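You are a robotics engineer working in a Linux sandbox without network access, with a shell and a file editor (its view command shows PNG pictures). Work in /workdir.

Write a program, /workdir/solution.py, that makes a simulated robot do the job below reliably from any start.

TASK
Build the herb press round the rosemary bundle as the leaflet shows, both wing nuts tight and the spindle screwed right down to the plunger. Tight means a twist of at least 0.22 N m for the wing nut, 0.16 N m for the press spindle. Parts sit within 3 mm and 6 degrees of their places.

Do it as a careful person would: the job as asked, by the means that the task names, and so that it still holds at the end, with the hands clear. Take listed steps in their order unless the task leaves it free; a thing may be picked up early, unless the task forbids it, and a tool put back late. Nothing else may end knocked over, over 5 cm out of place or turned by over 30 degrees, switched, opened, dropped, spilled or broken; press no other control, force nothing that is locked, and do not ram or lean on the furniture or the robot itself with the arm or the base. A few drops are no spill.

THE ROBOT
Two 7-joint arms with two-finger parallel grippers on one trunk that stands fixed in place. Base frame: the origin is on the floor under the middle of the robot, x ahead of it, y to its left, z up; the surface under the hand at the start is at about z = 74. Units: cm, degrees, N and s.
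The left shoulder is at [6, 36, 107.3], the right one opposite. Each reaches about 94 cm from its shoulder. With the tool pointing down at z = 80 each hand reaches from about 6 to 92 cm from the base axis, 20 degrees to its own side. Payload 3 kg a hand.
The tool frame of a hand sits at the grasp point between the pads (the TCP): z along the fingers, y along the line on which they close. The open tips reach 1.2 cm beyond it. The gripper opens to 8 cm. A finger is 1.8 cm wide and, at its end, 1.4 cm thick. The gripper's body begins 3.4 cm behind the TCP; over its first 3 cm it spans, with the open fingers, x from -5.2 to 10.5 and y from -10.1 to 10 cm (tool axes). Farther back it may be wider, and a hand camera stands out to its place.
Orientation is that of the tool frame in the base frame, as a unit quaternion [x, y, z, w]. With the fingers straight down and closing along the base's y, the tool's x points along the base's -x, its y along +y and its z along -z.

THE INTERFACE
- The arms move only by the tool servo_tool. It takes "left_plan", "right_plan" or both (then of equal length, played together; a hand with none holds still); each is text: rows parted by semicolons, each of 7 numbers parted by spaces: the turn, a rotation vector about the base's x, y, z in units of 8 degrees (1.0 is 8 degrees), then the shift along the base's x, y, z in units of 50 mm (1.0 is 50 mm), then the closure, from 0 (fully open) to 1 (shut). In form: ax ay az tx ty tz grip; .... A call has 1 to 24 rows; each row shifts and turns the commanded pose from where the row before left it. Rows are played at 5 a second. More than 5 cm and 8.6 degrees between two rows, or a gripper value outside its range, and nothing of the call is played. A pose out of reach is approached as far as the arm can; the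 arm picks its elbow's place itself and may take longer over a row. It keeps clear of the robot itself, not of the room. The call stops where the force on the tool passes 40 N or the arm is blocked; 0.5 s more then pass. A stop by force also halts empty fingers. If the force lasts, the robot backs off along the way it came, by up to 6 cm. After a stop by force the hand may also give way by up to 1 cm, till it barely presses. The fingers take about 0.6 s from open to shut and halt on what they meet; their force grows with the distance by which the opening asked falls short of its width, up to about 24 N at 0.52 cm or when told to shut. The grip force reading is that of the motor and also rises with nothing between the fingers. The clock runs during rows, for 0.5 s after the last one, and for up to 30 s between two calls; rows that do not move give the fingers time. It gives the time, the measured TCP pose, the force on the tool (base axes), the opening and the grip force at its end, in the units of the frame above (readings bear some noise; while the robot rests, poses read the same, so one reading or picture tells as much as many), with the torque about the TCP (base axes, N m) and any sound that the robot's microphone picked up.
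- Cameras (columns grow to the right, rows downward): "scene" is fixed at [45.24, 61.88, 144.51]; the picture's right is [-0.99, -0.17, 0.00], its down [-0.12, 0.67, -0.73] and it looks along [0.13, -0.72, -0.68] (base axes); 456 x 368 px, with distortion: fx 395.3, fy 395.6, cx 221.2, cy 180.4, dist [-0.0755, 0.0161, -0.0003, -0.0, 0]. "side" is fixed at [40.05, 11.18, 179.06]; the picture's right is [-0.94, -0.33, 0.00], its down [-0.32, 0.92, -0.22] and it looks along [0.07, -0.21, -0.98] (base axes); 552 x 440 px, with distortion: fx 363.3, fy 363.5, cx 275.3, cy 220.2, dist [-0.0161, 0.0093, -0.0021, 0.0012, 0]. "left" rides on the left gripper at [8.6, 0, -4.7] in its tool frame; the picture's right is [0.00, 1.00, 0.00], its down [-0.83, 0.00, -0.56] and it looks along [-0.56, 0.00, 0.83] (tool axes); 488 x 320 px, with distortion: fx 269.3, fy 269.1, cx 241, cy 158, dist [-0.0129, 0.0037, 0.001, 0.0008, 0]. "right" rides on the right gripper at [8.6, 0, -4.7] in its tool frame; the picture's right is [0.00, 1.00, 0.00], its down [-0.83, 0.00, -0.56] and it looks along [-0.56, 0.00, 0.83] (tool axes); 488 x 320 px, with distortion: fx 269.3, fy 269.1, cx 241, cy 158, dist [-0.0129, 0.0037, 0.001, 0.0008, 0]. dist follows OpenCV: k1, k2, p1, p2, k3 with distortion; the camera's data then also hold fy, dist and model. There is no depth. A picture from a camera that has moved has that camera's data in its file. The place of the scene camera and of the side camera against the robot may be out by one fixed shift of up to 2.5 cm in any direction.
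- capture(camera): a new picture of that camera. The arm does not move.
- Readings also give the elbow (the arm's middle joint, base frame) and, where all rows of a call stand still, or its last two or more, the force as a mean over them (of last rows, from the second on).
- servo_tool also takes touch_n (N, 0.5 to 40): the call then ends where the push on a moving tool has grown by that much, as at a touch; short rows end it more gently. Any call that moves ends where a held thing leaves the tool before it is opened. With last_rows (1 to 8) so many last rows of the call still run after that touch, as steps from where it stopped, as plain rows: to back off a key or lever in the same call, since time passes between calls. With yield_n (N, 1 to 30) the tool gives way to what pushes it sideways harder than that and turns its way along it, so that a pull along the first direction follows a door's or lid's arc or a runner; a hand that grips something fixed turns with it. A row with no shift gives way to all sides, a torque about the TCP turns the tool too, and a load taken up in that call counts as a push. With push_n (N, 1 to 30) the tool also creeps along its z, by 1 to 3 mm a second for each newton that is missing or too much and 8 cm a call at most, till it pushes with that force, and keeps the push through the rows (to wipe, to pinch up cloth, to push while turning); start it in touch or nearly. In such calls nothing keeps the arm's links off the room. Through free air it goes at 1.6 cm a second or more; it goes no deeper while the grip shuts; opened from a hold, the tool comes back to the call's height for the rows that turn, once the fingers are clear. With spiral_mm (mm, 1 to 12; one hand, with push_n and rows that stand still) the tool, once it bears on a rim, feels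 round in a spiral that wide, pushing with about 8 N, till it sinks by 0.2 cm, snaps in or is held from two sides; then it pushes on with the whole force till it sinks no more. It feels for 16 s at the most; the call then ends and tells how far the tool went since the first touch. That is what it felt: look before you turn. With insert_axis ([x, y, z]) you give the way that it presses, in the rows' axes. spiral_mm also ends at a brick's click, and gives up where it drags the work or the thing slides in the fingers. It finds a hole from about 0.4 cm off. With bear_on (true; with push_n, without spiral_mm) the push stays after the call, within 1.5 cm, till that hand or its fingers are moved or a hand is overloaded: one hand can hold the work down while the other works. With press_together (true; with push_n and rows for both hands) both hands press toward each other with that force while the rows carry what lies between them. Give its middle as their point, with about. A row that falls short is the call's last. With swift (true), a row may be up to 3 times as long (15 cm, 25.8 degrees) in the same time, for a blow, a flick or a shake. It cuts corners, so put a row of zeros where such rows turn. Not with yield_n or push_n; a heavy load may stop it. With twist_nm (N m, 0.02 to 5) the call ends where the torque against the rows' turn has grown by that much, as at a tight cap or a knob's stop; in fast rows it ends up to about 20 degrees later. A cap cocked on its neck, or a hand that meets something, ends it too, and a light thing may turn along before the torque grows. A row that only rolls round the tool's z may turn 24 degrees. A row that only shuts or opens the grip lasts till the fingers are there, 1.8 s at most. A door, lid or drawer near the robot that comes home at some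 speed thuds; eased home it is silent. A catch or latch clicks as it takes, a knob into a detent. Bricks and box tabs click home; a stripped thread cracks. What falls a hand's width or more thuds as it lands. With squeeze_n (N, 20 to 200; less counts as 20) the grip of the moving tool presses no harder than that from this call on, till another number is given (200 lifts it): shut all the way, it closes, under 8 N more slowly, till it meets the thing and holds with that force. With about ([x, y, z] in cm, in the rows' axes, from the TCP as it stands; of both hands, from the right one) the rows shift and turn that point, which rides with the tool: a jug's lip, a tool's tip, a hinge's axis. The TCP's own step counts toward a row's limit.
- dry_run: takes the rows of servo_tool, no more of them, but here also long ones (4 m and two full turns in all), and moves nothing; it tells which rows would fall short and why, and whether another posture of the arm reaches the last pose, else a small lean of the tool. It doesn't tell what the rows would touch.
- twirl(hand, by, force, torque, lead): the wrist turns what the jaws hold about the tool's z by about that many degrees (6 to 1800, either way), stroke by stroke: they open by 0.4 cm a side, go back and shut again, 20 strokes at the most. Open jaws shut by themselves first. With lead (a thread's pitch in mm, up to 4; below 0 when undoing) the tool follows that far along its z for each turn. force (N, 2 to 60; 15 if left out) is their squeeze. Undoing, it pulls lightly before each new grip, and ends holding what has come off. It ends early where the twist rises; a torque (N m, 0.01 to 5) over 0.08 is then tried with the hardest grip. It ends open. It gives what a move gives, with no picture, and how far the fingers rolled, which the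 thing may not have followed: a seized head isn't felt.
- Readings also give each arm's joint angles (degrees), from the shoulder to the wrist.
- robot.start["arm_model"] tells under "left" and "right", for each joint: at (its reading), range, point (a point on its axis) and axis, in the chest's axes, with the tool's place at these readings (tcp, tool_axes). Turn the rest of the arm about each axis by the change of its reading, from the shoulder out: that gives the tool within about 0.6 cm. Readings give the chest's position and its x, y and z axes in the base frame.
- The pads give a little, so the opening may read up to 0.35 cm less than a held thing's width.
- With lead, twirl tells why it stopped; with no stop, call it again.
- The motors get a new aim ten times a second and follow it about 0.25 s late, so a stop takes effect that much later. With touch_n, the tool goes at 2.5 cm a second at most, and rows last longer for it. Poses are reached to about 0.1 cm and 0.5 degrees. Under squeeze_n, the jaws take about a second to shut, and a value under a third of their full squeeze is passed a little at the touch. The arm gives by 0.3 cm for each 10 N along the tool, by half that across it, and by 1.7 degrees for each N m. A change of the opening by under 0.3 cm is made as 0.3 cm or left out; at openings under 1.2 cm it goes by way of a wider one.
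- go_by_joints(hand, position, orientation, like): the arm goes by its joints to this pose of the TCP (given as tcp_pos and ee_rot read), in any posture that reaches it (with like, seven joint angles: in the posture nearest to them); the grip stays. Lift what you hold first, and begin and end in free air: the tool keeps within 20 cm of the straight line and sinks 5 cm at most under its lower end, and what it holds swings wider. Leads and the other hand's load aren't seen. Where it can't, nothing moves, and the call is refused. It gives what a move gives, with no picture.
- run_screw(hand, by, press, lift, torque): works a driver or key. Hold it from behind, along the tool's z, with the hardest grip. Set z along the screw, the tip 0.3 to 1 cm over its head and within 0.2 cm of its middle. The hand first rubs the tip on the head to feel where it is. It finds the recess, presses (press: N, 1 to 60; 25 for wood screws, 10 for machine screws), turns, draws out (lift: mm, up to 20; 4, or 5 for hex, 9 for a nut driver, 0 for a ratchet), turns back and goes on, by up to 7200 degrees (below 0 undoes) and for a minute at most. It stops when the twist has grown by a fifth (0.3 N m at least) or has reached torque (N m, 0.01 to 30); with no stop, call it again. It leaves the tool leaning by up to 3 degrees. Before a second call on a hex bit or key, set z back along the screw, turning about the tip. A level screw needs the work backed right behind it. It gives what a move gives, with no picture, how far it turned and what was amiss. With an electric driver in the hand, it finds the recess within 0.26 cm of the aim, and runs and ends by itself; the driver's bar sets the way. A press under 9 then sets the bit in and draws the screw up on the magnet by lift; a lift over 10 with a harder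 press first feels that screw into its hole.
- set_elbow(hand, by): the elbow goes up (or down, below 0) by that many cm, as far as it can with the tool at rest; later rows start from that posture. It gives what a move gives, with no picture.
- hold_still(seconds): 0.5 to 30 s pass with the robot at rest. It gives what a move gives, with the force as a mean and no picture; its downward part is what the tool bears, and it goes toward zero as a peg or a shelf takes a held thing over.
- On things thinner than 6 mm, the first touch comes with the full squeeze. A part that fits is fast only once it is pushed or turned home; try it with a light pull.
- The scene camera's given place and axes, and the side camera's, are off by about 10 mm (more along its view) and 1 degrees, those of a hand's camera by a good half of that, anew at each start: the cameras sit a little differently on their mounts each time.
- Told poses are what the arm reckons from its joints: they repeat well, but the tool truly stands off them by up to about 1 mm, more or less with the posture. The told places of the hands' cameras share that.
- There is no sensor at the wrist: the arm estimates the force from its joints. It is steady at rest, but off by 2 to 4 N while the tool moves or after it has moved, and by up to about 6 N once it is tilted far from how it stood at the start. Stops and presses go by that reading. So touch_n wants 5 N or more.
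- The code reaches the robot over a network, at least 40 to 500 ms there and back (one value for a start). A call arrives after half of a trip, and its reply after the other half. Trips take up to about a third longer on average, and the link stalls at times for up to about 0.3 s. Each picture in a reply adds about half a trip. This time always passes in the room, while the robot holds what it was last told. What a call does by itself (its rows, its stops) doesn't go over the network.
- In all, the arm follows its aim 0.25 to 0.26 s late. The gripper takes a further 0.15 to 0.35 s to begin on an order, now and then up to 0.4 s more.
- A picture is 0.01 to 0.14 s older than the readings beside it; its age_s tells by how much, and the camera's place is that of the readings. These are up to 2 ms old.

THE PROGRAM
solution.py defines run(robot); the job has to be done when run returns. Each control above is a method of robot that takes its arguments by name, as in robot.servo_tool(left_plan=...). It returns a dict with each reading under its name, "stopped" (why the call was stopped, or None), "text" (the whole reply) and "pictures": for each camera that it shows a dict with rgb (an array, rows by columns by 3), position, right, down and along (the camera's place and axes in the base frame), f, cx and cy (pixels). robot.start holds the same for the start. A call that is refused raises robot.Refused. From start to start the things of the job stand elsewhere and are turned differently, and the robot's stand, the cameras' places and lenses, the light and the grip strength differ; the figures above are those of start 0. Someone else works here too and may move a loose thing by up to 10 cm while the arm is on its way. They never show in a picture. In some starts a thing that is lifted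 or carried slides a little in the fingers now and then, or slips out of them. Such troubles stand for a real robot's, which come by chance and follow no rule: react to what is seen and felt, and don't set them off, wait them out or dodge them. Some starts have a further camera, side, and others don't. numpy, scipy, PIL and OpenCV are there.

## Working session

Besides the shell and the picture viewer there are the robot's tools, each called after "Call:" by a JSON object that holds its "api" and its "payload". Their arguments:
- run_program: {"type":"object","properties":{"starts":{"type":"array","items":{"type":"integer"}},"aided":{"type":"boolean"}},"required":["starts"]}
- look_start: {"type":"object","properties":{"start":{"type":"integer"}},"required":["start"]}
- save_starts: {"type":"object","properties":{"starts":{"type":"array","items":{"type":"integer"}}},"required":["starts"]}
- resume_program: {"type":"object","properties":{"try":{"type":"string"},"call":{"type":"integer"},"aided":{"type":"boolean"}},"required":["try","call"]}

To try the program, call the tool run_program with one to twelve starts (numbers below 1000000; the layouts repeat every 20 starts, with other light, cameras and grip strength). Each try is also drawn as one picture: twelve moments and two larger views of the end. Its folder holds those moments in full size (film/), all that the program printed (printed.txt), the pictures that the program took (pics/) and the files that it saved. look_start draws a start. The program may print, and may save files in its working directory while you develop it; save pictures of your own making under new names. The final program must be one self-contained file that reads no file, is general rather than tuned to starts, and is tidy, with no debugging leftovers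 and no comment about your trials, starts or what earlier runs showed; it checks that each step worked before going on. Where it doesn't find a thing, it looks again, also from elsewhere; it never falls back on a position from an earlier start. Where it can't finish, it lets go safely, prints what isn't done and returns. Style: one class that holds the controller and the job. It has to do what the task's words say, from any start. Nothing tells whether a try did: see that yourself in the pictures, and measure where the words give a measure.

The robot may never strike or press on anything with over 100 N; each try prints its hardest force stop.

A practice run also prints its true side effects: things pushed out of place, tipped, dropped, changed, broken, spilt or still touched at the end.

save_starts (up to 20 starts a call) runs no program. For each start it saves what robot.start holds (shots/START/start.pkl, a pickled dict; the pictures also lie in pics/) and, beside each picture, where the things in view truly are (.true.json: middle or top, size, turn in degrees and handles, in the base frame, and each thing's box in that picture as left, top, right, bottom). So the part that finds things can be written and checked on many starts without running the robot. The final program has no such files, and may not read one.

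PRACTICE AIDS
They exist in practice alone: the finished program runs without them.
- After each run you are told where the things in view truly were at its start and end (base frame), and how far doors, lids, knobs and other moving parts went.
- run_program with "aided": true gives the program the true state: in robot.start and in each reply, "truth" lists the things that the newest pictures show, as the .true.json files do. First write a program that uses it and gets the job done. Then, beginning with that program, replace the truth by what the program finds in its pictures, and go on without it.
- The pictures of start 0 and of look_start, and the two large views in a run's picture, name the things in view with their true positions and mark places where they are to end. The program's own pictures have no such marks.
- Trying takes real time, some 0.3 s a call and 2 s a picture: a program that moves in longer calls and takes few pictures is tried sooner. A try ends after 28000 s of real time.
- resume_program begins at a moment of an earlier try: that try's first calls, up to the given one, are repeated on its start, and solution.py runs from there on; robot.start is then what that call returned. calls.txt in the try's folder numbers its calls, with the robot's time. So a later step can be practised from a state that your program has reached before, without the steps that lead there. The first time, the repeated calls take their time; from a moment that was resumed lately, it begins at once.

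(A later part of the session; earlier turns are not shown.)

```bash
cd /workdir && cat src/38_plan.py && sed -n 1,230p src/40_press.py
```

```text
SIDE = {"left": 1, "right": -1}
SHOULDER = {hand: np.array([6, 36 * side, 107.3]) for hand, side in SIDE.items()}
REACH, ROLL = 70.3, 140
HAND_BOXES = np.array([[(-2.1, -10.2, -10.3), (2.1, 10.2, -3.4)], [(-5.2, -1.8, -8.3), (-2.1, 1.8, -4.5)],
                       [(2.1, -1.6, -10.3), (11, 1.6, -4.5)], [(-4.4, -4.4, -16), (4.4, 4.4, -10.3)],
                       [(-6, -6, -27), (6, 6, -16)]])
BOX_CORNERS = grid((0, 0, 0), (1, 1, 1), 1)


def wrist_roll(hand, tool):
    """About how far the last joint stands from the middle of its range, and the yaw that belongs to this reading."""
    lean, yaw = swing_twist(tool)
    azimuth = bearing(tool[:3, 3] - SHOULDER[hand])
    middle = azimuth - 45 * SIDE[hand] - 0.7 * lean @ heading(azimuth)
    return wrap(yaw - middle), middle + wrap(yaw - middle)


def stretch(hand, tool):
    """About how far the wrist is from the shoulder."""
    forearm = unit(heading(bearing(tool[:3, 3] - SHOULDER[hand])) - 0.7 * Z)
    axis = tool[:3, 2]
    return np.linalg.norm(tool[:3, 3] - 20.7 * axis - 8.8 * unit(forearm - axis * (forearm @ axis)) - SHOULDER[hand])


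def leg(hand, start, goal, step=4.5, turn=8.0, count=1):
    """The poses from a start to a goal, in even steps, that keep the wrist's roll within its range."""
    ends = np.array([[*tool[:3, 3], *swing_twist(tool)[0], wrist_roll(hand, tool)[1]] for tool in (start, goal)])
    change = ends[1] - ends[0]
    count = max(count, np.linalg.norm(change[:3]) / step, (np.linalg.norm(change[3:6]) + abs(change[6])) / turn)
    return [pose(v[:3], v[3:6]) @ hand_down((0, 0, 0), v[6]) for v in np.linspace(*ends, int(np.ceil(count)) + 1)[1:]]


def plan_text(poses, closure):
    """The rows that lead from each pose to the next."""
    rows = [[*turn_between(a, b) / 8, *(b[:3, 3] - a[:3, 3]) / 5, closure] for a, b in zip(poses, poses[1:])]
    return ";".join(" ".join(f"{value:.5f}" for value in row) for row in rows)


def camera_pose(eye, target, right=None):
    """The tool's pose with its camera at a point and looking at another."""
    along = unit(np.subtract(target, eye))
    return frame(eye, along, np.cross(Z, along) if right is None else right) @ inverse(CAMERA)


def way_out(tool):
    """The direction in which fingers slide off what they held: upward, or backward if the tool lies flat."""
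    across = tool[:3, 1]
    return unit(Z - across * across[2]) if tool[2, 2] < -0.5 else unit(0.1 * Z - tool[:3, 2])


def gaps(boxes, at, scene):
    """How near boxes at a pose come to each thing of a scene, and last to the ground."""
    corners = apply(at, (boxes[:, :1] + BOX_CORNERS * (boxes[:, 1:] - boxes[:, :1])).reshape(-1, 3))
    near = ((scene.points > corners.min(axis=0) - 3) & (scene.points < corners.max(axis=0) + 3)).all(axis=1)
    beyond = np.abs(apply(inverse(at), scene.points[near])[:, None] - boxes.mean(axis=1)) - (boxes[:, 1] - boxes[:, 0]) / 2
    out = np.full(scene.owners[-1] + 1, 3.0)
    np.minimum.at(out, scene.owners[near], np.linalg.norm(np.maximum(beyond, 0), axis=2).min(axis=1))
    return np.append(out, (corners[:, 2] - ground(corners, scene.floors)).min())


def pose_cost(hand, tool, opening, scene):
    """How awkward a pose is for a hand, and the way out of it; infinite where it is out of reach or touches."""
    roll, reach = wrist_roll(hand, tool)[0], max(stretch(hand, shifted(tool, 7 * k * way_out(tool))) for k in (0, 1))
    if abs(roll) > ROLL or reach > REACH or tool[2, 2] > 0.1:
        return np.inf
    cost = 0.5 * (roll / ROLL) ** 4 + max(reach - 66, 0) ** 2 / 40
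    for boxes, least, ample in ((HAND_BOXES, 0.4, 2.5), (finger_boxes(opening), 0.02, 0.9)):
        gap = gaps(boxes, tool, scene)
        if gap.min() > least:
            shifts = [out * way_out(tool) + up * Z for out, up in ((2, 0), (5, 0), (7, 2.5), (7, 7), (7, 11))]
            gap = np.min([gap] + [gaps(boxes, shifted(tool, shift), scene) for shift in shifts], axis=0)
        if gap.min() <= least:
            return np.inf
        cost += ample * (np.maximum(1 - gap[:-1] / ample, 0) ** 2).sum()
    return cost


def grips(at, opening, widths, leans, yaws=range(0, 360, 15), cost=0.0, nudge=np.eye(4), low=False, rough=False):
    """Ways to take a part: the tool at a point of it, leaning about the line of closing, at any of the yaws about its axis.

    A low grip is made with the fingertips at the ground; after a rough one the part has to be put down and taken anew.
    """
    return [Record(tool=pose(at, Y * lean) @ hand_down((0, 0, 0)) @ nudge, opening=opening, widths=widths, yaws=yaws,
                   lean=lean, cost=cost + abs(lean) / 50, low=low, rough=rough) for lean in leans]


def grip_frame(part):
    """The part's pose; if it lies, it is rolled about its axis till its y axis is level."""
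    axis = part.pose[:3, 2]
    return part.pose if axis[2] > 0.7 else frame(part.pose[:3, 3], axis, Z)


def grip_pose(part, grip, yaw, floors):
    """The tool's pose for a grip; for a low grip the fingertips are brought down to the ground."""
    tool = grip_frame(part) @ pose(turn=Z * yaw) @ grip.tool
    if grip.low:
        tips = apply(tool, [(x, y * (grip.opening / 2 + 1.42), 1.2) for x in (-0.9, 0.9) for y in (-1, 1)])
        tool = shifted(tool, Z * min(0.03 - (tips[:, 2] - ground(tips, floors)).min(), 1.1))
    return tool


BOTH_WAYS = (0, 180)
SLIGHT = (0, 12, -12, 24, -24)
STEEP = (40, -40, 55, -55, 70, -70, 90, -90)
RAISING_GRIP = grips((0, 0, 1.4), 5.6, (1.3, 4.2), (70,), (0,), low=True)[0]
GRIPS = {
    "base": [grip for flip in BOTH_WAYS for grip in
             grips((0, 5.5, 2.87), 2.0, (0.4, 1.0), SLIGHT, [*range(-30, 31, 15), *range(150, 211, 15)], nudge=pose(turn=Z * flip))],
    "pan": [grip for flip in BOTH_WAYS for grip in grips((0, 4.95, 2.2), 2.6, (0.12, 0.8), SLIGHT, nudge=pose(turn=Z * flip))],
    "disc": grips((0, 0, 2.2), 7.8, (5.5, 6.2), SLIGHT[:3]) + grips((0, 0, 2.6), 7.8, (5.5, 6.2), SLIGHT[1:], cost=0.3),
    "tube": grips((0, 0, 4.6), 7.6, (4.5, 5.2), SLIGHT + STEEP),
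    "bundle": grips((0, 0, 3.9), 6.8, (3.5, 4.3), SLIGHT + STEEP),
    "plunger": grips((0, 0, 2.6), 4.8, (1.4, 2.0), SLIGHT) + grips((0, 0, 2.7), 4.0, (1.4, 2.0), STEEP),
    "sleeve": grips((0, 0, 9.2), 4.6, (1.5, 2.1), SLIGHT) + grips((0, 0, 8), 4.6, (1.5, 2.1), (90, -90), low=True),
    "crossbar": grips((0, 0, 1.4), 6.0, (2.9, 3.4), SLIGHT[:3], BOTH_WAYS)
    + grips((0, 0, 1.8), 4.4, (2.9, 3.4), SLIGHT[:3], BOTH_WAYS, cost=1)
    + [grip for roll in (15, -15, 30, -30) for grip in
       grips((0, 0, 1.0), 5.0, (1.2, 3.8), SLIGHT[:3], BOTH_WAYS, 2 + abs(roll) / 30, pose(turn=X * roll), low=True, rough=True)],
    "nut": grips((0, 0, 1.55), 4.0, (1.3, 1.85), (0,), BOTH_WAYS)
    + [RAISING_GRIP] + grips((0, 0, 1.4), 5.6, (1.3, 4.2), (90, -90, 106, -106, 123, -123), BOTH_WAYS, low=True)
    + [grip for skew in (0, -20, 20, -45, 45, -70, 70, -90, 90) for aside in (0, -0.5, 0.5) for grip in
       grips((0, 0, 1.2), 5.2 - abs(skew) / 75, (0.2, 4.2), (90, -90, 123, -123), BOTH_WAYS, 2 + abs(skew) / 40 + abs(aside),
             pose(X * aside, Z * skew), low=True, rough=True)],
    "spindle": grips((0, 0, 7.6), 6.6, (3.7, 4.7), (0,), range(0, 360, 60))
    + [grip for height in (4.6, 3.6, 2.6) for opening in (3.6, 2.2) for back in (0, 0.5) for grip in
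       grips((0, 0, height), opening, (0.7, 1.25), (75, -75, 90, -90), BOTH_WAYS,
             (4.6 - height) / 4 + (3.6 - opening) / 5 + back, pose(-Z * back))]
    + grips((0, 0, 7.4), 6.0, (3.7, 4.7), (90, -90, 75, -75), BOTH_WAYS, 2, pose(-Z * 0.3), rough=True)
    + [grip for skew in (-90, 90) for grip in
       grips((0, 0, 7.4), 3.0, (1.2, 2.0), (90, -90), BOTH_WAYS, 2, pose(-Z * 1.9, Z * skew), rough=True)]
    + grips((0, 0, 1.0), 2.4, (0.7, 1.25), (75, -75), BOTH_WAYS, 3, low=True, rough=True),
}


def place(mate, at, entry=0.0, drop=0.0, opening=None, yaws=range(0, 360, 15), snug=True, stance=np.eye(4), thread=None):
    """A place on another part. The first touch may come `entry` above it, and the part is let go `drop` above it."""
    return Record(mate=mate, offset=pose(at), entry=entry, drop=drop, opening=opening, yaws=yaws, snug=snug, stance=stance,
                  thread=thread)


def goal_pose(target, yaw=0.0, above=0.0):
    return target.mate.pose @ target.offset @ pose(Z * above, Z * yaw) @ target.stance


NUT_THREAD = Record(pitch=0.14, depth=0.8, flats=180, opening=5.2, torque=0.22)
SPINDLE_THREAD = Record(pitch=0.5, depth=2.5, flats=60, opening=5.8, torque=0.16)
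TAPS = 0.15 * np.array([0 * X, X, -X, Y, -Y])
PARKED = {hand: hand_down([45, 48 * side, 104]) for hand, side in SIDE.items()}
WORK_AREA = ((38, -62), (92, 58))
SURVEY = [((44, 26, 112), (64, 28), None), ((58, 50, 108), (66, 28), None), ((72, 44, 113), (74, 36), -Y),
          ((76, 22, 113), (74, 16), -Y), ((66, 22, 104), (68, -2), None), ((44, 16, 108), (64, 0), None),
          ((56, 8, 108), (70, 30), None)]
SURVEY_ORDER = {"left": (0, 1, 2, 3, 4, 5, 6), "right": (6, 5, 4, 1, 2, 3, 0)}


class HerbPress:
    """Finds the parts with the hand cameras and builds the press with both arms."""

    def __init__(self, robot):
        self.robot, self.now = robot, robot.start
        self.aim = {hand: self.measured(hand) for hand in HANDS}
        self.closure = {hand: 0.0 for hand in HANDS}
        self.bias, self.mounts, self.white = {}, {}, {}
        self.parts, self.leaflet = [], np.zeros((0, 3))
        self.load, self.working = None, None
        self.done = []

    # Moving

    def call(self, control, **arguments):
        reply = getattr(self.robot, control)(**arguments)
        self.now = {**self.now, **reply}
        return reply

    def measured(self, hand):
        return pose(self.now[f"{hand}_tcp_pos"], Rotation.from_quat(self.now[f"{hand}_ee_rot"]).as_matrix())

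    def width(self, hand):
        return self.now[f"{hand}_gripper_width"]

    def play(self, paths, **options):
        """Leads each hand along its poses; tells whether all got to their ends."""
        paths = {hand: [self.aim[hand], *path] for hand, path in paths.items()}
        arrived = True
        for first in range(0, max(map(len, paths.values())) - 1, 24):
            plans = {f"{hand}_plan": plan_text(path[first:first + 25], self.closure[hand]) for hand, path in paths.items()}
            if self.call("servo_tool", **plans, **options)["stopped"]:
                arrived = False
                break
        for hand, path in paths.items():
            seen = self.measured(hand)
            arrived = arrived and np.linalg.norm(seen[:3, 3] - path[-1][:3, 3]) < 0.5
            arrived = arrived and np.linalg.norm(turn_between(seen, path[-1])) < 3
            self.aim[hand] = path[-1] if arrived else seen
        return arrived

    def move(self, hand, goal, step=4.5, **options):
        return self.play({hand: leg(hand, self.aim[hand], goal, step)}, **options)

    def back_off(self, hand, by=7.0):
        start = self.aim[hand]
        near, far = (shifted(start, out * way_out(start)) for out in (min(by, 3), by))
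        return self.play({hand: leg(hand, start, near, 1.0) + leg(hand, near, far, 2.5)})

    def set_jaws(self, hand, opening, **options):
        self.closure[hand] = 1 - opening / 8
        self.call("servo_tool", **{f"{hand}_plan": plan_text([self.aim[hand]] * 2, self.closure[hand])}, **options)

    def room(self, hand, tool, scene):
        """How far the hand at a pose, with its load, stays from everything."""
        shapes = [(np.vstack([HAND_BOXES, finger_boxes(8 * (1 - self.closure[hand]))]), tool)]
        if self.load and self.load.hand == hand:
            shapes.append((self.load.part.boxes, tool @ self.load.held))
        return min(gaps(boxes, at, scene).min() for boxes, at in shapes)

    def travel(self, hand, goal):
        """Goes up, across and down to a pose, no higher than it takes to clear everything."""
        start, scene = self.aim[hand], self.scene()
        lowest = max(start[2, 3], goal[2, 3])
        for height in np.arange(lowest, max(lowest, 108) + 1, 2.0):
            up, over = (shifted(tool, Z * (height - tool[2, 3])) for tool in (start, goal))
            if all(self.room(hand, tool, scene) > 2.4 for tool in leg(hand, up, over, 2.5, 12)):
                break
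        path = leg(hand, start, up, 3) + leg(hand, up, over) + leg(hand, over, goal, 2.5)
        return self.play({hand: path}) or (not self.now["stopped"] and self.move(hand, goal))

    def take_turn(self, hand):
        """Lets one hand work while the other waits at its side of the table."""
        for other in HANDS:
            if other != hand and self.working in (other, None):
                self.travel(other, PARKED[other])
        self.working = hand

    def in_reach(self, hand, *tools):
        """Asks the robot whether the hand can go through the poses."""
        self.take_turn(hand)
        path = [self.aim[hand]]
        for tool in tools:
            path += leg(hand, path[-1], tool, 25, 50)
        reply = self.robot.dry_run(**{f"{hand}_plan": plan_text(path[:25], self.closure[hand])})
        return "fall short" not in reply["text"]

    # Seeing

    def part(self, kind):
        return next(part for part in self.parts if part.kind == kind)

    def others(self, *parts):
        return [other for other in self.parts if all(other is not part for part in parts)]

    def floors(self):
        return [part for part in self.parts if part.kind in FLOORS]

    def scene(self, *left_out):
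        """Points on all that a hand may not touch."""
        parts = self.others(*left_out, self.load and self.load.part)
        clouds = [apply(part.pose, part.cloud) for part in parts] + [self.leaflet]
        return Record(points=np.vstack(clouds), owners=np.repeat(np.arange(len(clouds)), [len(cloud) for cloud in clouds]),
                      floors=[part for part in parts if part.kind in FLOORS])

    def snap(self, hand):
        return make_view(self.call("capture", camera=hand)["pictures"][hand], hand, self.width(hand))

    def correct(self, view):
        view.tool = shifted(view.tool, -self.bias[view.hand])
        view.eye = view.tool @ self.mounts[view.hand]
        describe(view, self.white[view.hand])
        return view

    def look(self, hand):
        view = self.correct(self.snap(hand))
        self.aim[hand] = view.tool
        return view

    def survey(self, take):
        """Pictures of the whole work area from many sides, by both hands at once."""
        self.closure, self.working = dict.fromkeys(HANDS, 0.0), None
        for hand in HANDS:
            self.move(hand, shifted(self.aim[hand], Z * max(100 - self.aim[hand][2, 3], 0)))
        stops = [{hand: hand_down([50, 30 * SIDE[hand], 106]) for hand in HANDS}]
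        for numbers in zip(*SURVEY_ORDER.values()):
            stops.append({})
            for hand, (eye, target, right) in zip(HANDS, (SURVEY[k] for k in numbers)):
                mirror = np.array([1, SIDE[hand], 1])
                stops[-1][hand] = camera_pose(eye * mirror, [*target, TABLE] * mirror, right)
        views = []
        for stop in stops:
            count = max(len(leg(hand, self.aim[hand], stop[hand])) for hand in HANDS)
            self.play({hand: leg(hand, self.aim[hand], stop[hand], count=count) for hand in HANDS})
            views += [take(hand) for hand in HANDS]
        return views

    def first_look(self):
        """Calibrates the hand cameras and finds all parts."""
        offsets = {hand: [] for hand in HANDS}

        def take(hand):
            view = self.snap(hand)
            offsets[hand].append(view.tool[:3, 3] - self.measured(hand)[:3, 3])
            return view

        views, clouds = self.survey(take), []
        for hand in HANDS:
            own = [view for view in views if view.hand == hand]
            self.bias[hand] = np.mean(offsets[hand], axis=0)
            self.mounts[hand], cloud = calibrate(own)
            self.white[hand] = table_white(own)
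            clouds.append(cloud - self.bias[hand])
        views = [self.correct(view) for view in views]
        areas = {"base": ((46, -24), (88, 24)), "left board": ((44, 4), (86, 50)), "right board": ((44, -54), (86, -8))}
        for kind, area in areas.items():
            self.parts.append(search(kind, views, area, self.parts, tries=3 if kind == "base" else 2)[0])
        self.part("right board").pose = right_way_round(self.part("right board"), views)
        fit_mounts(self.parts, views, self.mounts)
        self.leaflet = find_leaflet(np.vstack(clouds), centre(self.part("base"))[0] + 14)
        for board, kinds in (("left board", ("pan", "disc", "bundle", "plunger", "tube")),
                             ("right board", ("sleeve", "sleeve", "crossbar", "spindle", "nut", "nut"))):
            middle = centre(self.part(board))[:2]
            for kind in kinds:
                self.parts.append(search(kind, views, (middle - 18, middle + 18), self.parts)[0])
        fit_mounts([part for part in self.parts if part.score > 0.6], views, self.mounts)
        for part in self.parts:
            self.set_upright(part)
            part.score *= 0.6 if part.kind == "nut" else 1

    def set_upright(self, part, height=None):
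        """Takes a part that stands nearly upright to stand quite so, at a height if that is known, and fits it anew."""
        height = TABLE if part.kind in FLOORS else height
        if angle_between(part.pose[:3, 2], Z) < 4.5:
            foot = centre(part) - Z * part.middle[2]
            foot[2] = foot[2] if height is None else height
            part.pose = shifted(frame(foot, Z, part.pose[:3, 0]), -part.pose[:3, :2] @ part.middle[:2])
            slack = (0.3, 0.3, 0.3 if height is None else 1e-3, 1e-3, 1e-3, 3)
            fit_pose(part, part.views, slack, self.others(part), reaches=(1.5, 1, 1))

    def look_round(self, point, distance):
        """Pictures of a point from three sides."""
        hand = min(HANDS, key=lambda h: np.linalg.norm(point - SHOULDER[h]) - 12 * (h == self.working))
        self.take_turn(hand)
        self.closure[hand] = 0.0
        azimuth, scene, views = bearing(point - SHOULDER[hand]), self.scene(), []
        for side in (-60, 0, 60):
            options = []
            for further, rise, aside in grid((0, 0, 0), (2, 2, 2), 1).astype(int):
                slope, way = np.radians((52, 40, 64)[rise]), heading(azimuth + side + (0, -20, 20)[aside])
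                tool = camera_pose(point + (distance + 6 * further) * (Z * np.sin(slope) - way * np.cos(slope)), point)
                options.append((pose_cost(hand, tool, 8, scene) + further + 0.2 * (rise + aside), tool))
            cost, tool = min(options, key=lambda option: option[0])
            if np.isfinite(cost) and self.travel(hand, tool):
                views.append(self.look(hand))
        return views

    def look_closer(self, part, others):
        """A copy of the part at the pose that suits close pictures of its place best."""
        middle = centre(part)
        views = self.look_round(middle, 14 + 2.2 * part.radius)
        self.follow_press(views)
        points = self.scene(part).points
        top = points[np.linalg.norm(points[:, :2] - middle[:2], axis=1) < 2.5, 2].max(initial=TABLE)
        span, step = (2.4, 0.6) if part.radius > 2.6 else (1.5, 0.5)
        spots = grid([*(middle[:2] - span), TABLE], [*(middle[:2] + span), min(top, middle[2] + 2) + 0.6], step)
        choices = [(turn, spots - Z * ((part.cloud - part.middle) @ turn[2]).min()) for turn in STANCES[part.kind].all]
        return changed(best_fit(part, choices, views, others), views=views)

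    def find(self, part):
        """Finds a part whose place is in doubt: from close by, then in the surroundings, then on the whole table."""
        others, middle = self.others(part), np.array([*centre(part)[:2], TABLE + 2])
        best = self.look_closer(part, others)
        for wide in (False, True, True):
            if best.score > 0.6 or (wide and best.score > LIKELY):
                break
            views = self.survey(self.look) if wide else self.look_round(middle, 36)
            area = WORK_AREA if wide else (middle[:2] - 14, middle[:2] + 14)
            for guess in search(part.kind, views, area, others)[:4]:
                if best.score <= 0.6 and guess.score > 0.3:
                    best = max(best, self.look_closer(guess, others), key=lambda trial: trial.score)
        if best.score <= LIKELY:
            raise RuntimeError(f"the {part.kind} can't be found")
        part.pose, part.views, part.score = best.pose, best.views, 1.0
        self.set_upright(part)

    def confirm(self, part, view, slack=(0.3, 0.3, 0.2, 3, 3, 5), height=None):
        """Fits a part to a new view and its earlier ones; tells whether the new view shows it."""
```

```bash
cd /workdir && sed -n 231,660p src/40_press.py
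```

```text
        trial, others = changed(part, views=[view] + part.views[:3]), self.others(part)
        fit_pose(trial, trial.views, slack, others)
        if rate(changed(trial), [view], np.multiply(slack, 0.2), others, reaches=(1.5, 1)) < LIKELY:
            return False
        part.pose, part.views = trial.pose, trial.views
        self.set_upright(part, height)
        return True

    def follow_press(self, views, moved=False):
        """Follows the base, and with it all that is mounted, in new views."""
        members = [self.part("base")] + [part for part in self.parts if part.mate]
        press, others = joined(members), self.others(*members)
        if sum(len(visible_edges(view, press, others)[0]) for view in views) < 80:
            return
        if moved or fit_pose(press, views, (0.1, 0.1, 1e-3, 1e-3, 1e-3, 0.6), others) < 0.3:
            spots = centre(press) + grid((-10, -10, 0), (10, 10, 0), 0.5)
            choices = [(turn @ press.pose[:3, :3], spots) for turn in spun(3, 3, rolls=range(-24, 25, 3))]
            press = best_fit(press, choices, views, others, (1, 1, 1e-3, 1e-3, 1e-3, 5))
            if press.score < LIKELY:
                return
        change = press.pose @ inverse(members[0].pose)
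        for part in members:
            if np.linalg.norm(apply(change, centre(part)) - centre(part)) > 0.15:
                part.views = list(views)
            part.pose = change @ part.pose

    def measure_load(self, view):
        """Finds how the part sits in the fingers, where it may have slid or swung; tells whether it is seen there."""
        part, anyhow = self.load.part, self.load.part.kind == "nut" and self.load.grip.low
        part.pose = view.tool @ self.load.held
        best = slid(part, view, [0] if anyhow else np.arange(-1, 2.6, 0.25))
        free = changed(best)
        if rate(free, [view], LOOSE[anyhow], (), axes=view.tool) > best.score + 0.15 and best.score < 1:
            best = free
        if best.score < SURE:
            other = swung(part, view, anyhow)
            best = other if other.score > best.score + 0.15 else best
        if best.score > LIKELY and np.linalg.norm(apply(best.pose, part.cloud) - apply(part.pose, part.cloud), axis=1).max() > 0.22:
            part.pose, self.load.held = best.pose, inverse(view.tool) @ best.pose
        return best.score > LIKELY

    # Planning

    def pickups(self, part):
        """The ways to take a part, the best of each grip and hand first."""
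        scene, floors, options = self.scene(), self.floors(), []
        for hand in HANDS:
            across = max(-SIDE[hand] * centre(part)[1] - 8, 0) / 4 + 0.3 * (hand != self.working)
            for grip in GRIPS[part.kind]:
                tools = [(yaw, grip_pose(part, grip, yaw, floors)) for yaw in grip.yaws]
                ways = [Record(hand=hand, grip=grip, yaw=yaw, tool=tool,
                               cost=grip.cost + across + pose_cost(hand, tool, grip.opening, scene)
                               + grip.low * angle_between(tool[:3, 2], -Z) / 25) for yaw, tool in tools]
                options += [way for way in ways if np.isfinite(way.cost)]
        return sorted(options, key=lambda way: way.cost)

    def placements(self, hand, held, opening, target, scene):
        """The ways to bring a part, so held, to a place, the best first."""
        options, turning = [], target.thread is NUT_THREAD
        for yaw in target.yaws:
            tool = goal_pose(target, yaw, target.drop) @ inverse(held)
            roll, unwound = wrist_roll(hand, tool)
            if not turning or (roll > 40 and tool[2, 2] < -0.96):
                cost = pose_cost(hand, tool, target.opening or opening, scene)
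                cost += abs(unwound - wrist_roll(hand, self.aim[hand])[1]) / 400
                if np.isfinite(cost) and stretch(hand, shifted(tool, Z * (target.entry + 1.5))) < REACH:
                    options.append(Record(cost=cost, yaw=yaw, tool=tool))
        return sorted(options, key=lambda way: way.cost)

    def plan(self, part, pickups, target):
        """The best pickup from which the part can go on to the place, or None."""
        scene, onward = self.scene(part), {}
        pickups = [way for way in pickups if not (target and way.grip.rough)]
        for way in pickups:
            key = (way.hand, id(way.grip))
            if key not in onward:
                held = inverse(way.tool) @ part.pose
                onward[key] = self.placements(way.hand, held, way.grip.opening, target, scene) if target else [Record(cost=0)]
        ways = [(way, onward[way.hand, id(way.grip)]) for way in pickups if onward[way.hand, id(way.grip)]]
        for way, ends in sorted(ways, key=lambda pair: pair[0].cost + pair[1][0].cost)[:10]:
            if self.in_reach(way.hand, shifted(way.tool, 7 * way_out(way.tool)), way.tool):
                if not target or any(self.in_reach(way.hand, shifted(end.tool, 5 * Z), end.tool) for end in ends[:3]):
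                    return way
        return None

    def stopovers(self, part):
        """Places where a part can be put to be taken anew: upright, or a lying nut with its wings toward the robot."""
        stand = self.part("right board")
        if part.kind == "spindle":
            return [place(stand, (8, 3, 3.0), entry=1.3)]
        if part.kind != "nut":
            return self.clear_spots(part, frame((0, 0, 0), Z, part.pose[:3, 0 if abs(part.pose[2, 0]) < 0.7 else 1]))[:3] if part.kind != "sleeve" else []
        targets, scene = [place(stand, (7.1, 2.1, 4.3), opening=5.0, snug=False)], self.scene(part)
        lying = frame((0, 0, 0), part.pose[:3, 2] * [1, 1, 0], part.pose[:3, 0])

        def handy(at):
            tool = grip_pose(changed(part, pose=at), RAISING_GRIP, 0, scene.floors)
            return abs(wrist_roll("right", tool)[0]) < 100 and pose_cost("right", tool, RAISING_GRIP.opening, scene) < 0.8

        for target in self.clear_spots(part, lying) if part.pose[2, 2] < 0.7 else []:
            target.yaws = [yaw for yaw in target.yaws if len(targets) < 4 and handy(goal_pose(target, yaw))]
            targets += [target] if target.yaws else []
        return targets

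    def clear_spots(self, part, like, yaws=range(0, 360, 15)):
        """Places on the boards with room round the part, turned like a pose and then by any of the yaws, the best first."""
        points, turn, spots = self.scene(part).points, like[:3, :3], []
        tall = cKDTree(points[points[:, 2] > TABLE + BOARD + 0.2, :2])
        outline = part.cloud[thinned(len(part.cloud), 60)]
        for board in (self.part("left board"), self.part("right board")):
            stance = pose(turn=board.pose[:3, :3].T) @ pose([*(-turn @ part.middle)[:2], -(part.cloud @ turn[2]).min()], turn)
            spreads = np.array([apply(pose(turn=Z * yaw) @ stance, outline) for yaw in yaws])
            for at in grid((-10, -12, BOARD), (10, 12, BOARD), 2.5):
                room = tall.query(apply(board.pose, spreads + at)[..., :2], distance_upper_bound=5)[0].min(axis=1).clip(max=5)
                room *= (np.abs(spreads + at)[..., :2] < board.solids[0].outline.max(axis=0) - 0.3).all(axis=(1, 2))
                free = [yaw for yaw, gap in zip(yaws, room) if gap > 1.5]
                if free:
                    far = np.linalg.norm(apply(board.pose, at) - centre(part)) / 5
                    spots.append((far - room.max(), place(board, at, 0.3, 0.3, yaws=free, snug=False, stance=stance)))
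        return [spot for _, spot in sorted(spots, key=lambda pair: pair[0])]

    # Handling

    def grasp(self, part, way):
        """Looks at a part once more, goes down round it and closes the fingers; tells whether they hold it."""
        hand, grip, expected = way.hand, way.grip, centre(part)
        self.take_turn(hand)
        self.closure[hand] = 1 - grip.opening / 8
        if not self.travel(hand, shifted(way.tool, 7 * way_out(way.tool))):
            return False
        if not self.confirm(part, self.look(hand)):
            part.score = 0
            return False
        if np.linalg.norm(centre(part) - expected) > 0.5:
            return False
        tool = grip_pose(part, grip, way.yaw, self.floors())
        self.move(hand, shifted(tool, 4.5 * way_out(tool)))
        self.move(hand, tool, 0.5, touch_n=9)
        if np.linalg.norm(self.aim[hand][:3, 3] - tool[:3, 3]) < 0.35:
            self.set_jaws(hand, 0, squeeze_n=20 if part.kind == "bundle" else 200)
            if grip.widths[0] < self.width(hand) < grip.widths[1]:
                self.load = Record(part=part, hand=hand, grip=grip, held=inverse(tool) @ part.pose, taken=tool)
                return True
            self.set_jaws(hand, grip.opening)
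        self.back_off(hand)
        part.score = 0
        return False

    def holding(self):
        """Tells whether the load is still in the fingers; if it isn't, its place is in doubt."""
        load = self.load
        if load and (self.width(load.hand) < load.grip.widths[0] or self.now[f"{load.hand}_finger_force"] < 6):
            load.part.pose, load.part.score, self.load = self.aim[load.hand] @ load.held, 0, None
        return self.load is not None

    def pick(self, part, way):
        if not self.grasp(part, way):
            return False
        self.back_off(way.hand, 6)
        if self.holding():
            self.measure_load(self.look(way.hand))
        return self.holding()

    def lower(self, hand, bottom, entry):
        """Goes straight down to just below a height or to a touch, slowly where one is expected."""
        start, heights = self.aim[hand], [self.aim[hand][2, 3]]
        while heights[-1] > bottom - 0.15:
            wary = min(abs(heights[-1] - entry), abs(heights[-1] - bottom)) < 0.8
            heights.append(max(heights[-1] - (0.15 if wary else 0.45), bottom - 0.15))
        self.play({hand: [shifted(start, Z * (z - start[2, 3])) for z in heights[1:]]}, touch_n=6)
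        self.aim[hand] = shifted(start, Z * (self.measured(hand)[2, 3] - start[2, 3]))

    def insert(self, hand, tool, target, taps):
        """Lowers the load into its place, tapping round for the opening where it meets a rim; tells whether it went in."""
        bottom, entry = tool[2, 3], tool[2, 3] - target.drop + target.entry
        enough = max(bottom + (0.25 if target.snug else 0.6), entry - 0.6)
        for aside in taps:
            self.move(hand, shifted(tool, aside + Z * (entry + 0.6 - bottom)), 0.4, touch_n=8)
            for _ in range(2):
                if self.holding() and self.aim[hand][2, 3] > bottom + 0.25:
                    self.lower(hand, bottom, entry)
            if not self.holding() or not enough < self.aim[hand][2, 3] < entry + 0.4:
                break
        return self.holding() and self.aim[hand][2, 3] <= enough

    def put(self, target):
        """Brings the load to a place and lowers it there; tells whether it arrived. The fingers stay shut."""
        hand, part, hover = self.load.hand, self.load.part, Z * (target.entry - target.drop + 2.5)
        for attempt in range(4):
            ways = self.placements(hand, self.load.held, self.load.grip.opening, target, self.scene())
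            way = next((way for way in ways[:6] if self.in_reach(hand, shifted(way.tool, hover), way.tool)), None)
            if not way:
                return False
            arrived = self.travel(hand, shifted(way.tool, hover))
            view = self.look(hand)
            if not self.holding() or not self.measure_load(view):
                return False
            self.follow_press([view])
            if attempt and target.mate.mate:
                self.confirm(target.mate, view, (0.1, 0.1, 1e-3, 1e-3, 1e-3, 0.3), target.mate.pose[2, 3])
            tool = goal_pose(target, way.yaw, target.drop) @ inverse(self.load.held)
            if arrived and np.linalg.norm(tool[:3, 3] - way.tool[:3, 3]) < 1.8 and np.linalg.norm(turn_between(tool, way.tool)) < 8:
                self.move(hand, shifted(tool, hover), 0.6)
                if self.insert(hand, tool, target, TAPS[:5 if attempt and target.snug else 1]):
                    part.pose, part.views = goal_pose(target, way.yaw), []
                    return True
                if not self.holding():
                    return False
                self.move(hand, shifted(self.aim[hand], Z * max(tool[2, 3] + hover[2] - self.aim[hand][2, 3], 1)), 1.0)
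        return False

    def let_go(self, target):
        """Opens the fingers, draws back and looks whether the part has stayed."""
        hand, part = self.load.hand, self.load.part
        self.set_jaws(hand, target.opening or self.load.grip.opening)
        self.load = None
        self.back_off(hand)
        self.closure[hand] = 0.0
        self.set_jaws(hand, 8)
        view = self.look(hand)
        self.follow_press([view])
        part.score = 1.0 if self.confirm(part, view, (0.15, 0.15, 0.15, 3, 3, 8)) else 0.0

    def set_down(self):
        """Puts the load on a clear spot: at a stopover if that can be done, else turned as it hangs, else by touch alone."""
        hand, part = self.load.hand, self.load.part
        part.pose = shifted(self.load.taken, (self.aim[hand] - self.load.taken)[:3, 3]) @ self.load.held
        spots = self.clear_spots(part, part.pose, range(60, 301, 15))[:3] + self.clear_spots(part, part.pose)[:2]
        for target in ([] if self.load.grip.rough else self.stopovers(part)) + spots:
            if self.holding() and self.put(target):
                self.let_go(target)
        if self.holding():
            spot = goal_pose(spots[0])[:3, 3] if spots else centre(self.part(f"{hand} board"))
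            self.travel(hand, hand_down(spot + Z * (2 * part.radius + 2), swing_twist(self.aim[hand])[1]))
            self.lower(hand, spot[2] + 1.4, spot[2] + 2.5)
            self.set_jaws(hand, self.load.grip.opening)
            part.pose, part.score, self.load = self.aim[hand] @ self.load.held, 0, None
            self.back_off(hand)

    def is_at(self, part, target):
        """Tells whether a part sits in its place; one on a thread may still lean, or may have gone down some way."""
        goal = goal_pose(target)
        aside, above = np.linalg.norm((part.pose - goal)[:2, 3]), (part.pose - goal)[2, 3]
        lean = angle_between(part.pose[:3, 2], Z)
        if target.thread:
            return aside < 0.6 and lean < 15 and -0.4 - target.thread.depth < above < 0.5
        askew = min(abs(wrap(bearing(part.pose[:, 0]) - bearing(goal[:, 0]) - yaw)) for yaw in target.yaws)
        return aside < 0.3 and lean < 5 and -0.4 < above < 0.3 and askew < 8

    def carry(self, part, target):
        """Takes a part to its place, or to a stopover where it can't go there at once."""
        pickups = self.pickups(part)
        for goal in [target, *self.stopovers(part), None]:
            way = self.plan(part, pickups, goal)
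            if way:
                break
        else:
            raise RuntimeError(f"no hand can get at the {part.kind}")
        if not self.pick(part, way):
            return
        if goal and self.put(goal):
            if goal.thread is not NUT_THREAD:
                self.let_go(goal)
        elif self.holding():
            self.set_down()

    def install(self, part, target):
        """Works on a part until it sits in its place, and is seated and tight if it has a thread."""
        tight, depth = not target.thread, target.thread.depth if target.thread else 0
        for _ in range(14):
            if part.score < SURE:
                self.find(part)
            goal = goal_pose(target, above=-depth)
            if not self.is_at(part, target):
                self.carry(part, target)
            elif not tight or (part.pose - goal)[2, 3] > 0.3:
                tight = self.screw_down(part, target)
            else:
                part.mate = target.mate
                self.set_upright(part, goal[2, 3])
                off = (goal - part.pose)[:3, 3] * [1, 1, 0]
                part.pose = shifted(part.pose, unit(off) * min(np.linalg.norm(off), 0.12))
                return
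        raise RuntimeError(f"the {part.kind} won't go into its place")

    def stroke(self, thread, angle, step, **options):
        """Turns the load clockwise by an angle, or to where the wrist's range ends; tells whether nothing stopped it."""
        hand, part = self.load.hand, self.load.part
        start, axis = self.aim[hand], part.pose[:3, 3]
        angle = np.clip(wrist_roll(hand, start)[0] + ROLL - 5, 0, angle)
        angles = np.linspace(0, angle, int(angle / step) + 2)[1:]
        self.play({hand: [shifted(turned(start, -Z * a, axis), -Z * 1.3 * thread.pitch * a / 360) for a in angles]}, **options)
        angle = wrist_roll(hand, start)[0] - wrist_roll(hand, self.aim[hand])[0]
        part.pose = shifted(part.pose, -Z * thread.pitch * angle / 360)
        return not self.now["stopped"]

    def wrench(self, hand):
        """The force on a hand, and the torque about the upright."""
        return np.array([*self.now[f"{hand}_ft_force"], self.now[f"{hand}_moment"][2]])

    def screw_down(self, part, target):
        """Screws a part down, stroke by stroke; tells whether it has borne well over the twist asked."""
        thread, seated, tight = target.thread, goal_pose(target)[2, 3] - target.thread.depth, False
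        if not self.load:
            way = self.plan(part, [way for way in self.pickups(part) if way.grip.lean == 0], None)
            if not way or not self.grasp(part, way):
                return False
        hand, height = self.load.hand, self.load.grip.tool[2, 3]
        self.move(hand, hand_down(part.pose[:3, 3] + Z * height, swing_twist(self.aim[hand])[1]), 0.3)
        idle = self.wrench(hand)
        for count in range(int(3 * thread.depth / thread.pitch) + 8):
            fast = count > 0 and part.pose[2, 3] - seated > 0.7 * thread.pitch + 0.1 + 0.1 * thread.depth
            if not self.stroke(thread, 360, 20 if fast else 8, twist_nm=0.55 if fast else thread.torque + 0.2):
                for _ in range(6):
                    self.stroke(thread, 5, 8)
                    if (self.wrench(hand) - idle)[3] > thread.torque + 0.25:
                        break
            if not self.holding():
                break
            strained = self.wrench(hand)
            self.set_jaws(hand, thread.opening)
            strain = strained - self.wrench(hand)
            tight = strain[3] > thread.torque + 0.12
            if tight:
                break
            part.pose = shifted(part.pose, [*np.clip(0.012 * strain[:2], -0.15, 0.15), max(seated - part.pose[2, 3], 0)])
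            roll, yaw = wrist_roll(hand, self.aim[hand])
            back = 0 if roll > 45 - ROLL else (ROLL - roll) // thread.flats * thread.flats
            level = hand_down(part.pose[:3, 3] + Z * height, yaw)
            self.play({hand: [level] + [turned(level, Z * a, level[:3, 3]) for a in np.linspace(0, back, int(back / 23) + 2)[1:]]})
            idle = self.wrench(hand)
            self.set_jaws(hand, 0)
        self.set_jaws(hand, thread.opening)
        self.load, part.score = None, 0
        self.back_off(hand)
        return tight

    def wanted_shift(self):
        """The best free slide of the base: the left hand has to reach its middle, the right one both rods and the last parts."""
        base = self.part("base")
        spots = [("left", base.pose[:3, 3])] + [("right", apply(base.pose, X * x)) for x in (-ROD_SPREAD, ROD_SPREAD)]
        scene, outline = self.scene(base), apply(base.pose, base.solids[0].points)
        front = min(apply(board.pose, board.cloud)[:, 0].min() for board in self.others(base) if board.kind in FLOORS)
        bar = apply(base.pose, np.outer(np.linspace(-9, 9, 7), X))
        late = np.array([centre(part) for part in self.parts if part.kind in ("nut", "spindle", "crossbar")])

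        def drawback(shift):
            excess = max(np.linalg.norm((spot + shift - SHOULDER[hand])[:2]) for hand, spot in spots) - 77
            crowding = 14 - np.linalg.norm(late[:, None] - bar - shift, axis=2).min()
            return 4 * max(excess, 0) + 1.5 * max(crowding, 0) + np.linalg.norm(shift)

        nearest = gaps(base.boxes[:1], base.pose, scene)[:-1]
        for shift in sorted(grid((-20, -10, 0), (0, 10, 0), 1), key=drawback):
            path = [shifted(base.pose, shift * share) for share in np.linspace(0, 1, 6)[1:]]
            if outline[:, 0].min() + shift[0] > front or shift[0] == 0:
                if all((gaps(base.boxes[:1], at, scene)[:-1] >= np.minimum(nearest - 0.01, 1.0)).all() for at in path):
                    return shift
        return np.zeros(3)

    def bring_base_near(self):
        """Slides the base, pinched by its ring, to where both hands can work on it."""
        base = self.part("base")
        for _ in range(4):
            if base.score < LIKELY:
                self.find(base)
            shift, scene = self.wanted_shift(), self.scene(base)
            if np.linalg.norm(shift) < 1.5:
                return
            shift = shift + unit(shift)
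            ways = [way for way in self.pickups(base)
                    if all(np.isfinite(pose_cost(way.hand, shifted(way.tool, shift * share), 2, scene)) for share in (0.33, 0.66, 1))]
            way = self.plan(base, ways, None)
            if way and self.grasp(base, way):
                hand, start = way.hand, self.aim[way.hand]
                self.play({hand: [shifted(start, Z * 0.1)] + leg(hand, shifted(start, Z * 0.1), shifted(start, shift + Z * 0.1), 0.8)})
                base.pose, self.load = shifted(base.pose, (self.aim[hand] - start)[:3, 3] * [1, 1, 0]), None
                self.set_jaws(hand, 2)
                self.back_off(hand)
                self.follow_press(self.look_round(base.pose[:3, 3] + 4 * Z, 30), moved=True)

    # The job

    def steps(self):
        """The leaflet's steps: a name, the kind of part and its place."""
        base, part = self.part("base"), self.part
        yield "drip pan", "pan", place(base, (0, 0, 1.6), entry=0.5)
        yield "drain disc", "disc", place(part("pan"), (0, 0, 0.4), entry=1.1, drop=0.3, opening=6.5)
        yield "sieve tube", "tube", place(part("disc"), (0, 0, 1.2), entry=0.9, opening=6.6)
        yield "rosemary bundle", "bundle", place(part("tube"), (0, 0, 0), entry=6, drop=3.7)
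        yield "plunger", "plunger", place(part("tube"), (0, 0, 5), entry=1, drop=0.1)
        for x in (-ROD_SPREAD, ROD_SPREAD):
            yield "sleeve", "sleeve", place(base, (x, 0, 1.6), entry=13.4, drop=1.8)
        yield "crossbar", "crossbar", place(base, (0, 0, 12.6), entry=2.4, yaws=BOTH_WAYS)
        for x in (-ROD_SPREAD, ROD_SPREAD):
            yield "wing nut", "nut", place(base, (x, 0, 14.8), entry=0.2, thread=NUT_THREAD)
        yield "spindle", "spindle", place(part("crossbar"), (0, 0, 1.6), entry=0.2, thread=SPINDLE_THREAD)

    def build(self):
        self.first_look()
        self.bring_base_near()
        for name, kind, target in self.steps():
            loose = [part for part in self.parts if part.kind == kind and not part.mate]
            self.install(max(loose, key=lambda part: part.score), target)
            self.done.append(name)

    def finish(self):
        """Puts any load down and takes both hands away."""
        if self.holding():
            self.set_down()
        for hand in HANDS:
            self.travel(hand, PARKED[hand])


def run(robot):
    press = HerbPress(robot)
    try:
        press.build()
        print("The press is built, with both wing nuts and the spindle tight.")
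    except (RuntimeError, robot.Refused) as trouble:
        print(f"Not done: {trouble}. In place so far: {', '.join(press.done) or 'nothing'}.")
    press.finish()
```

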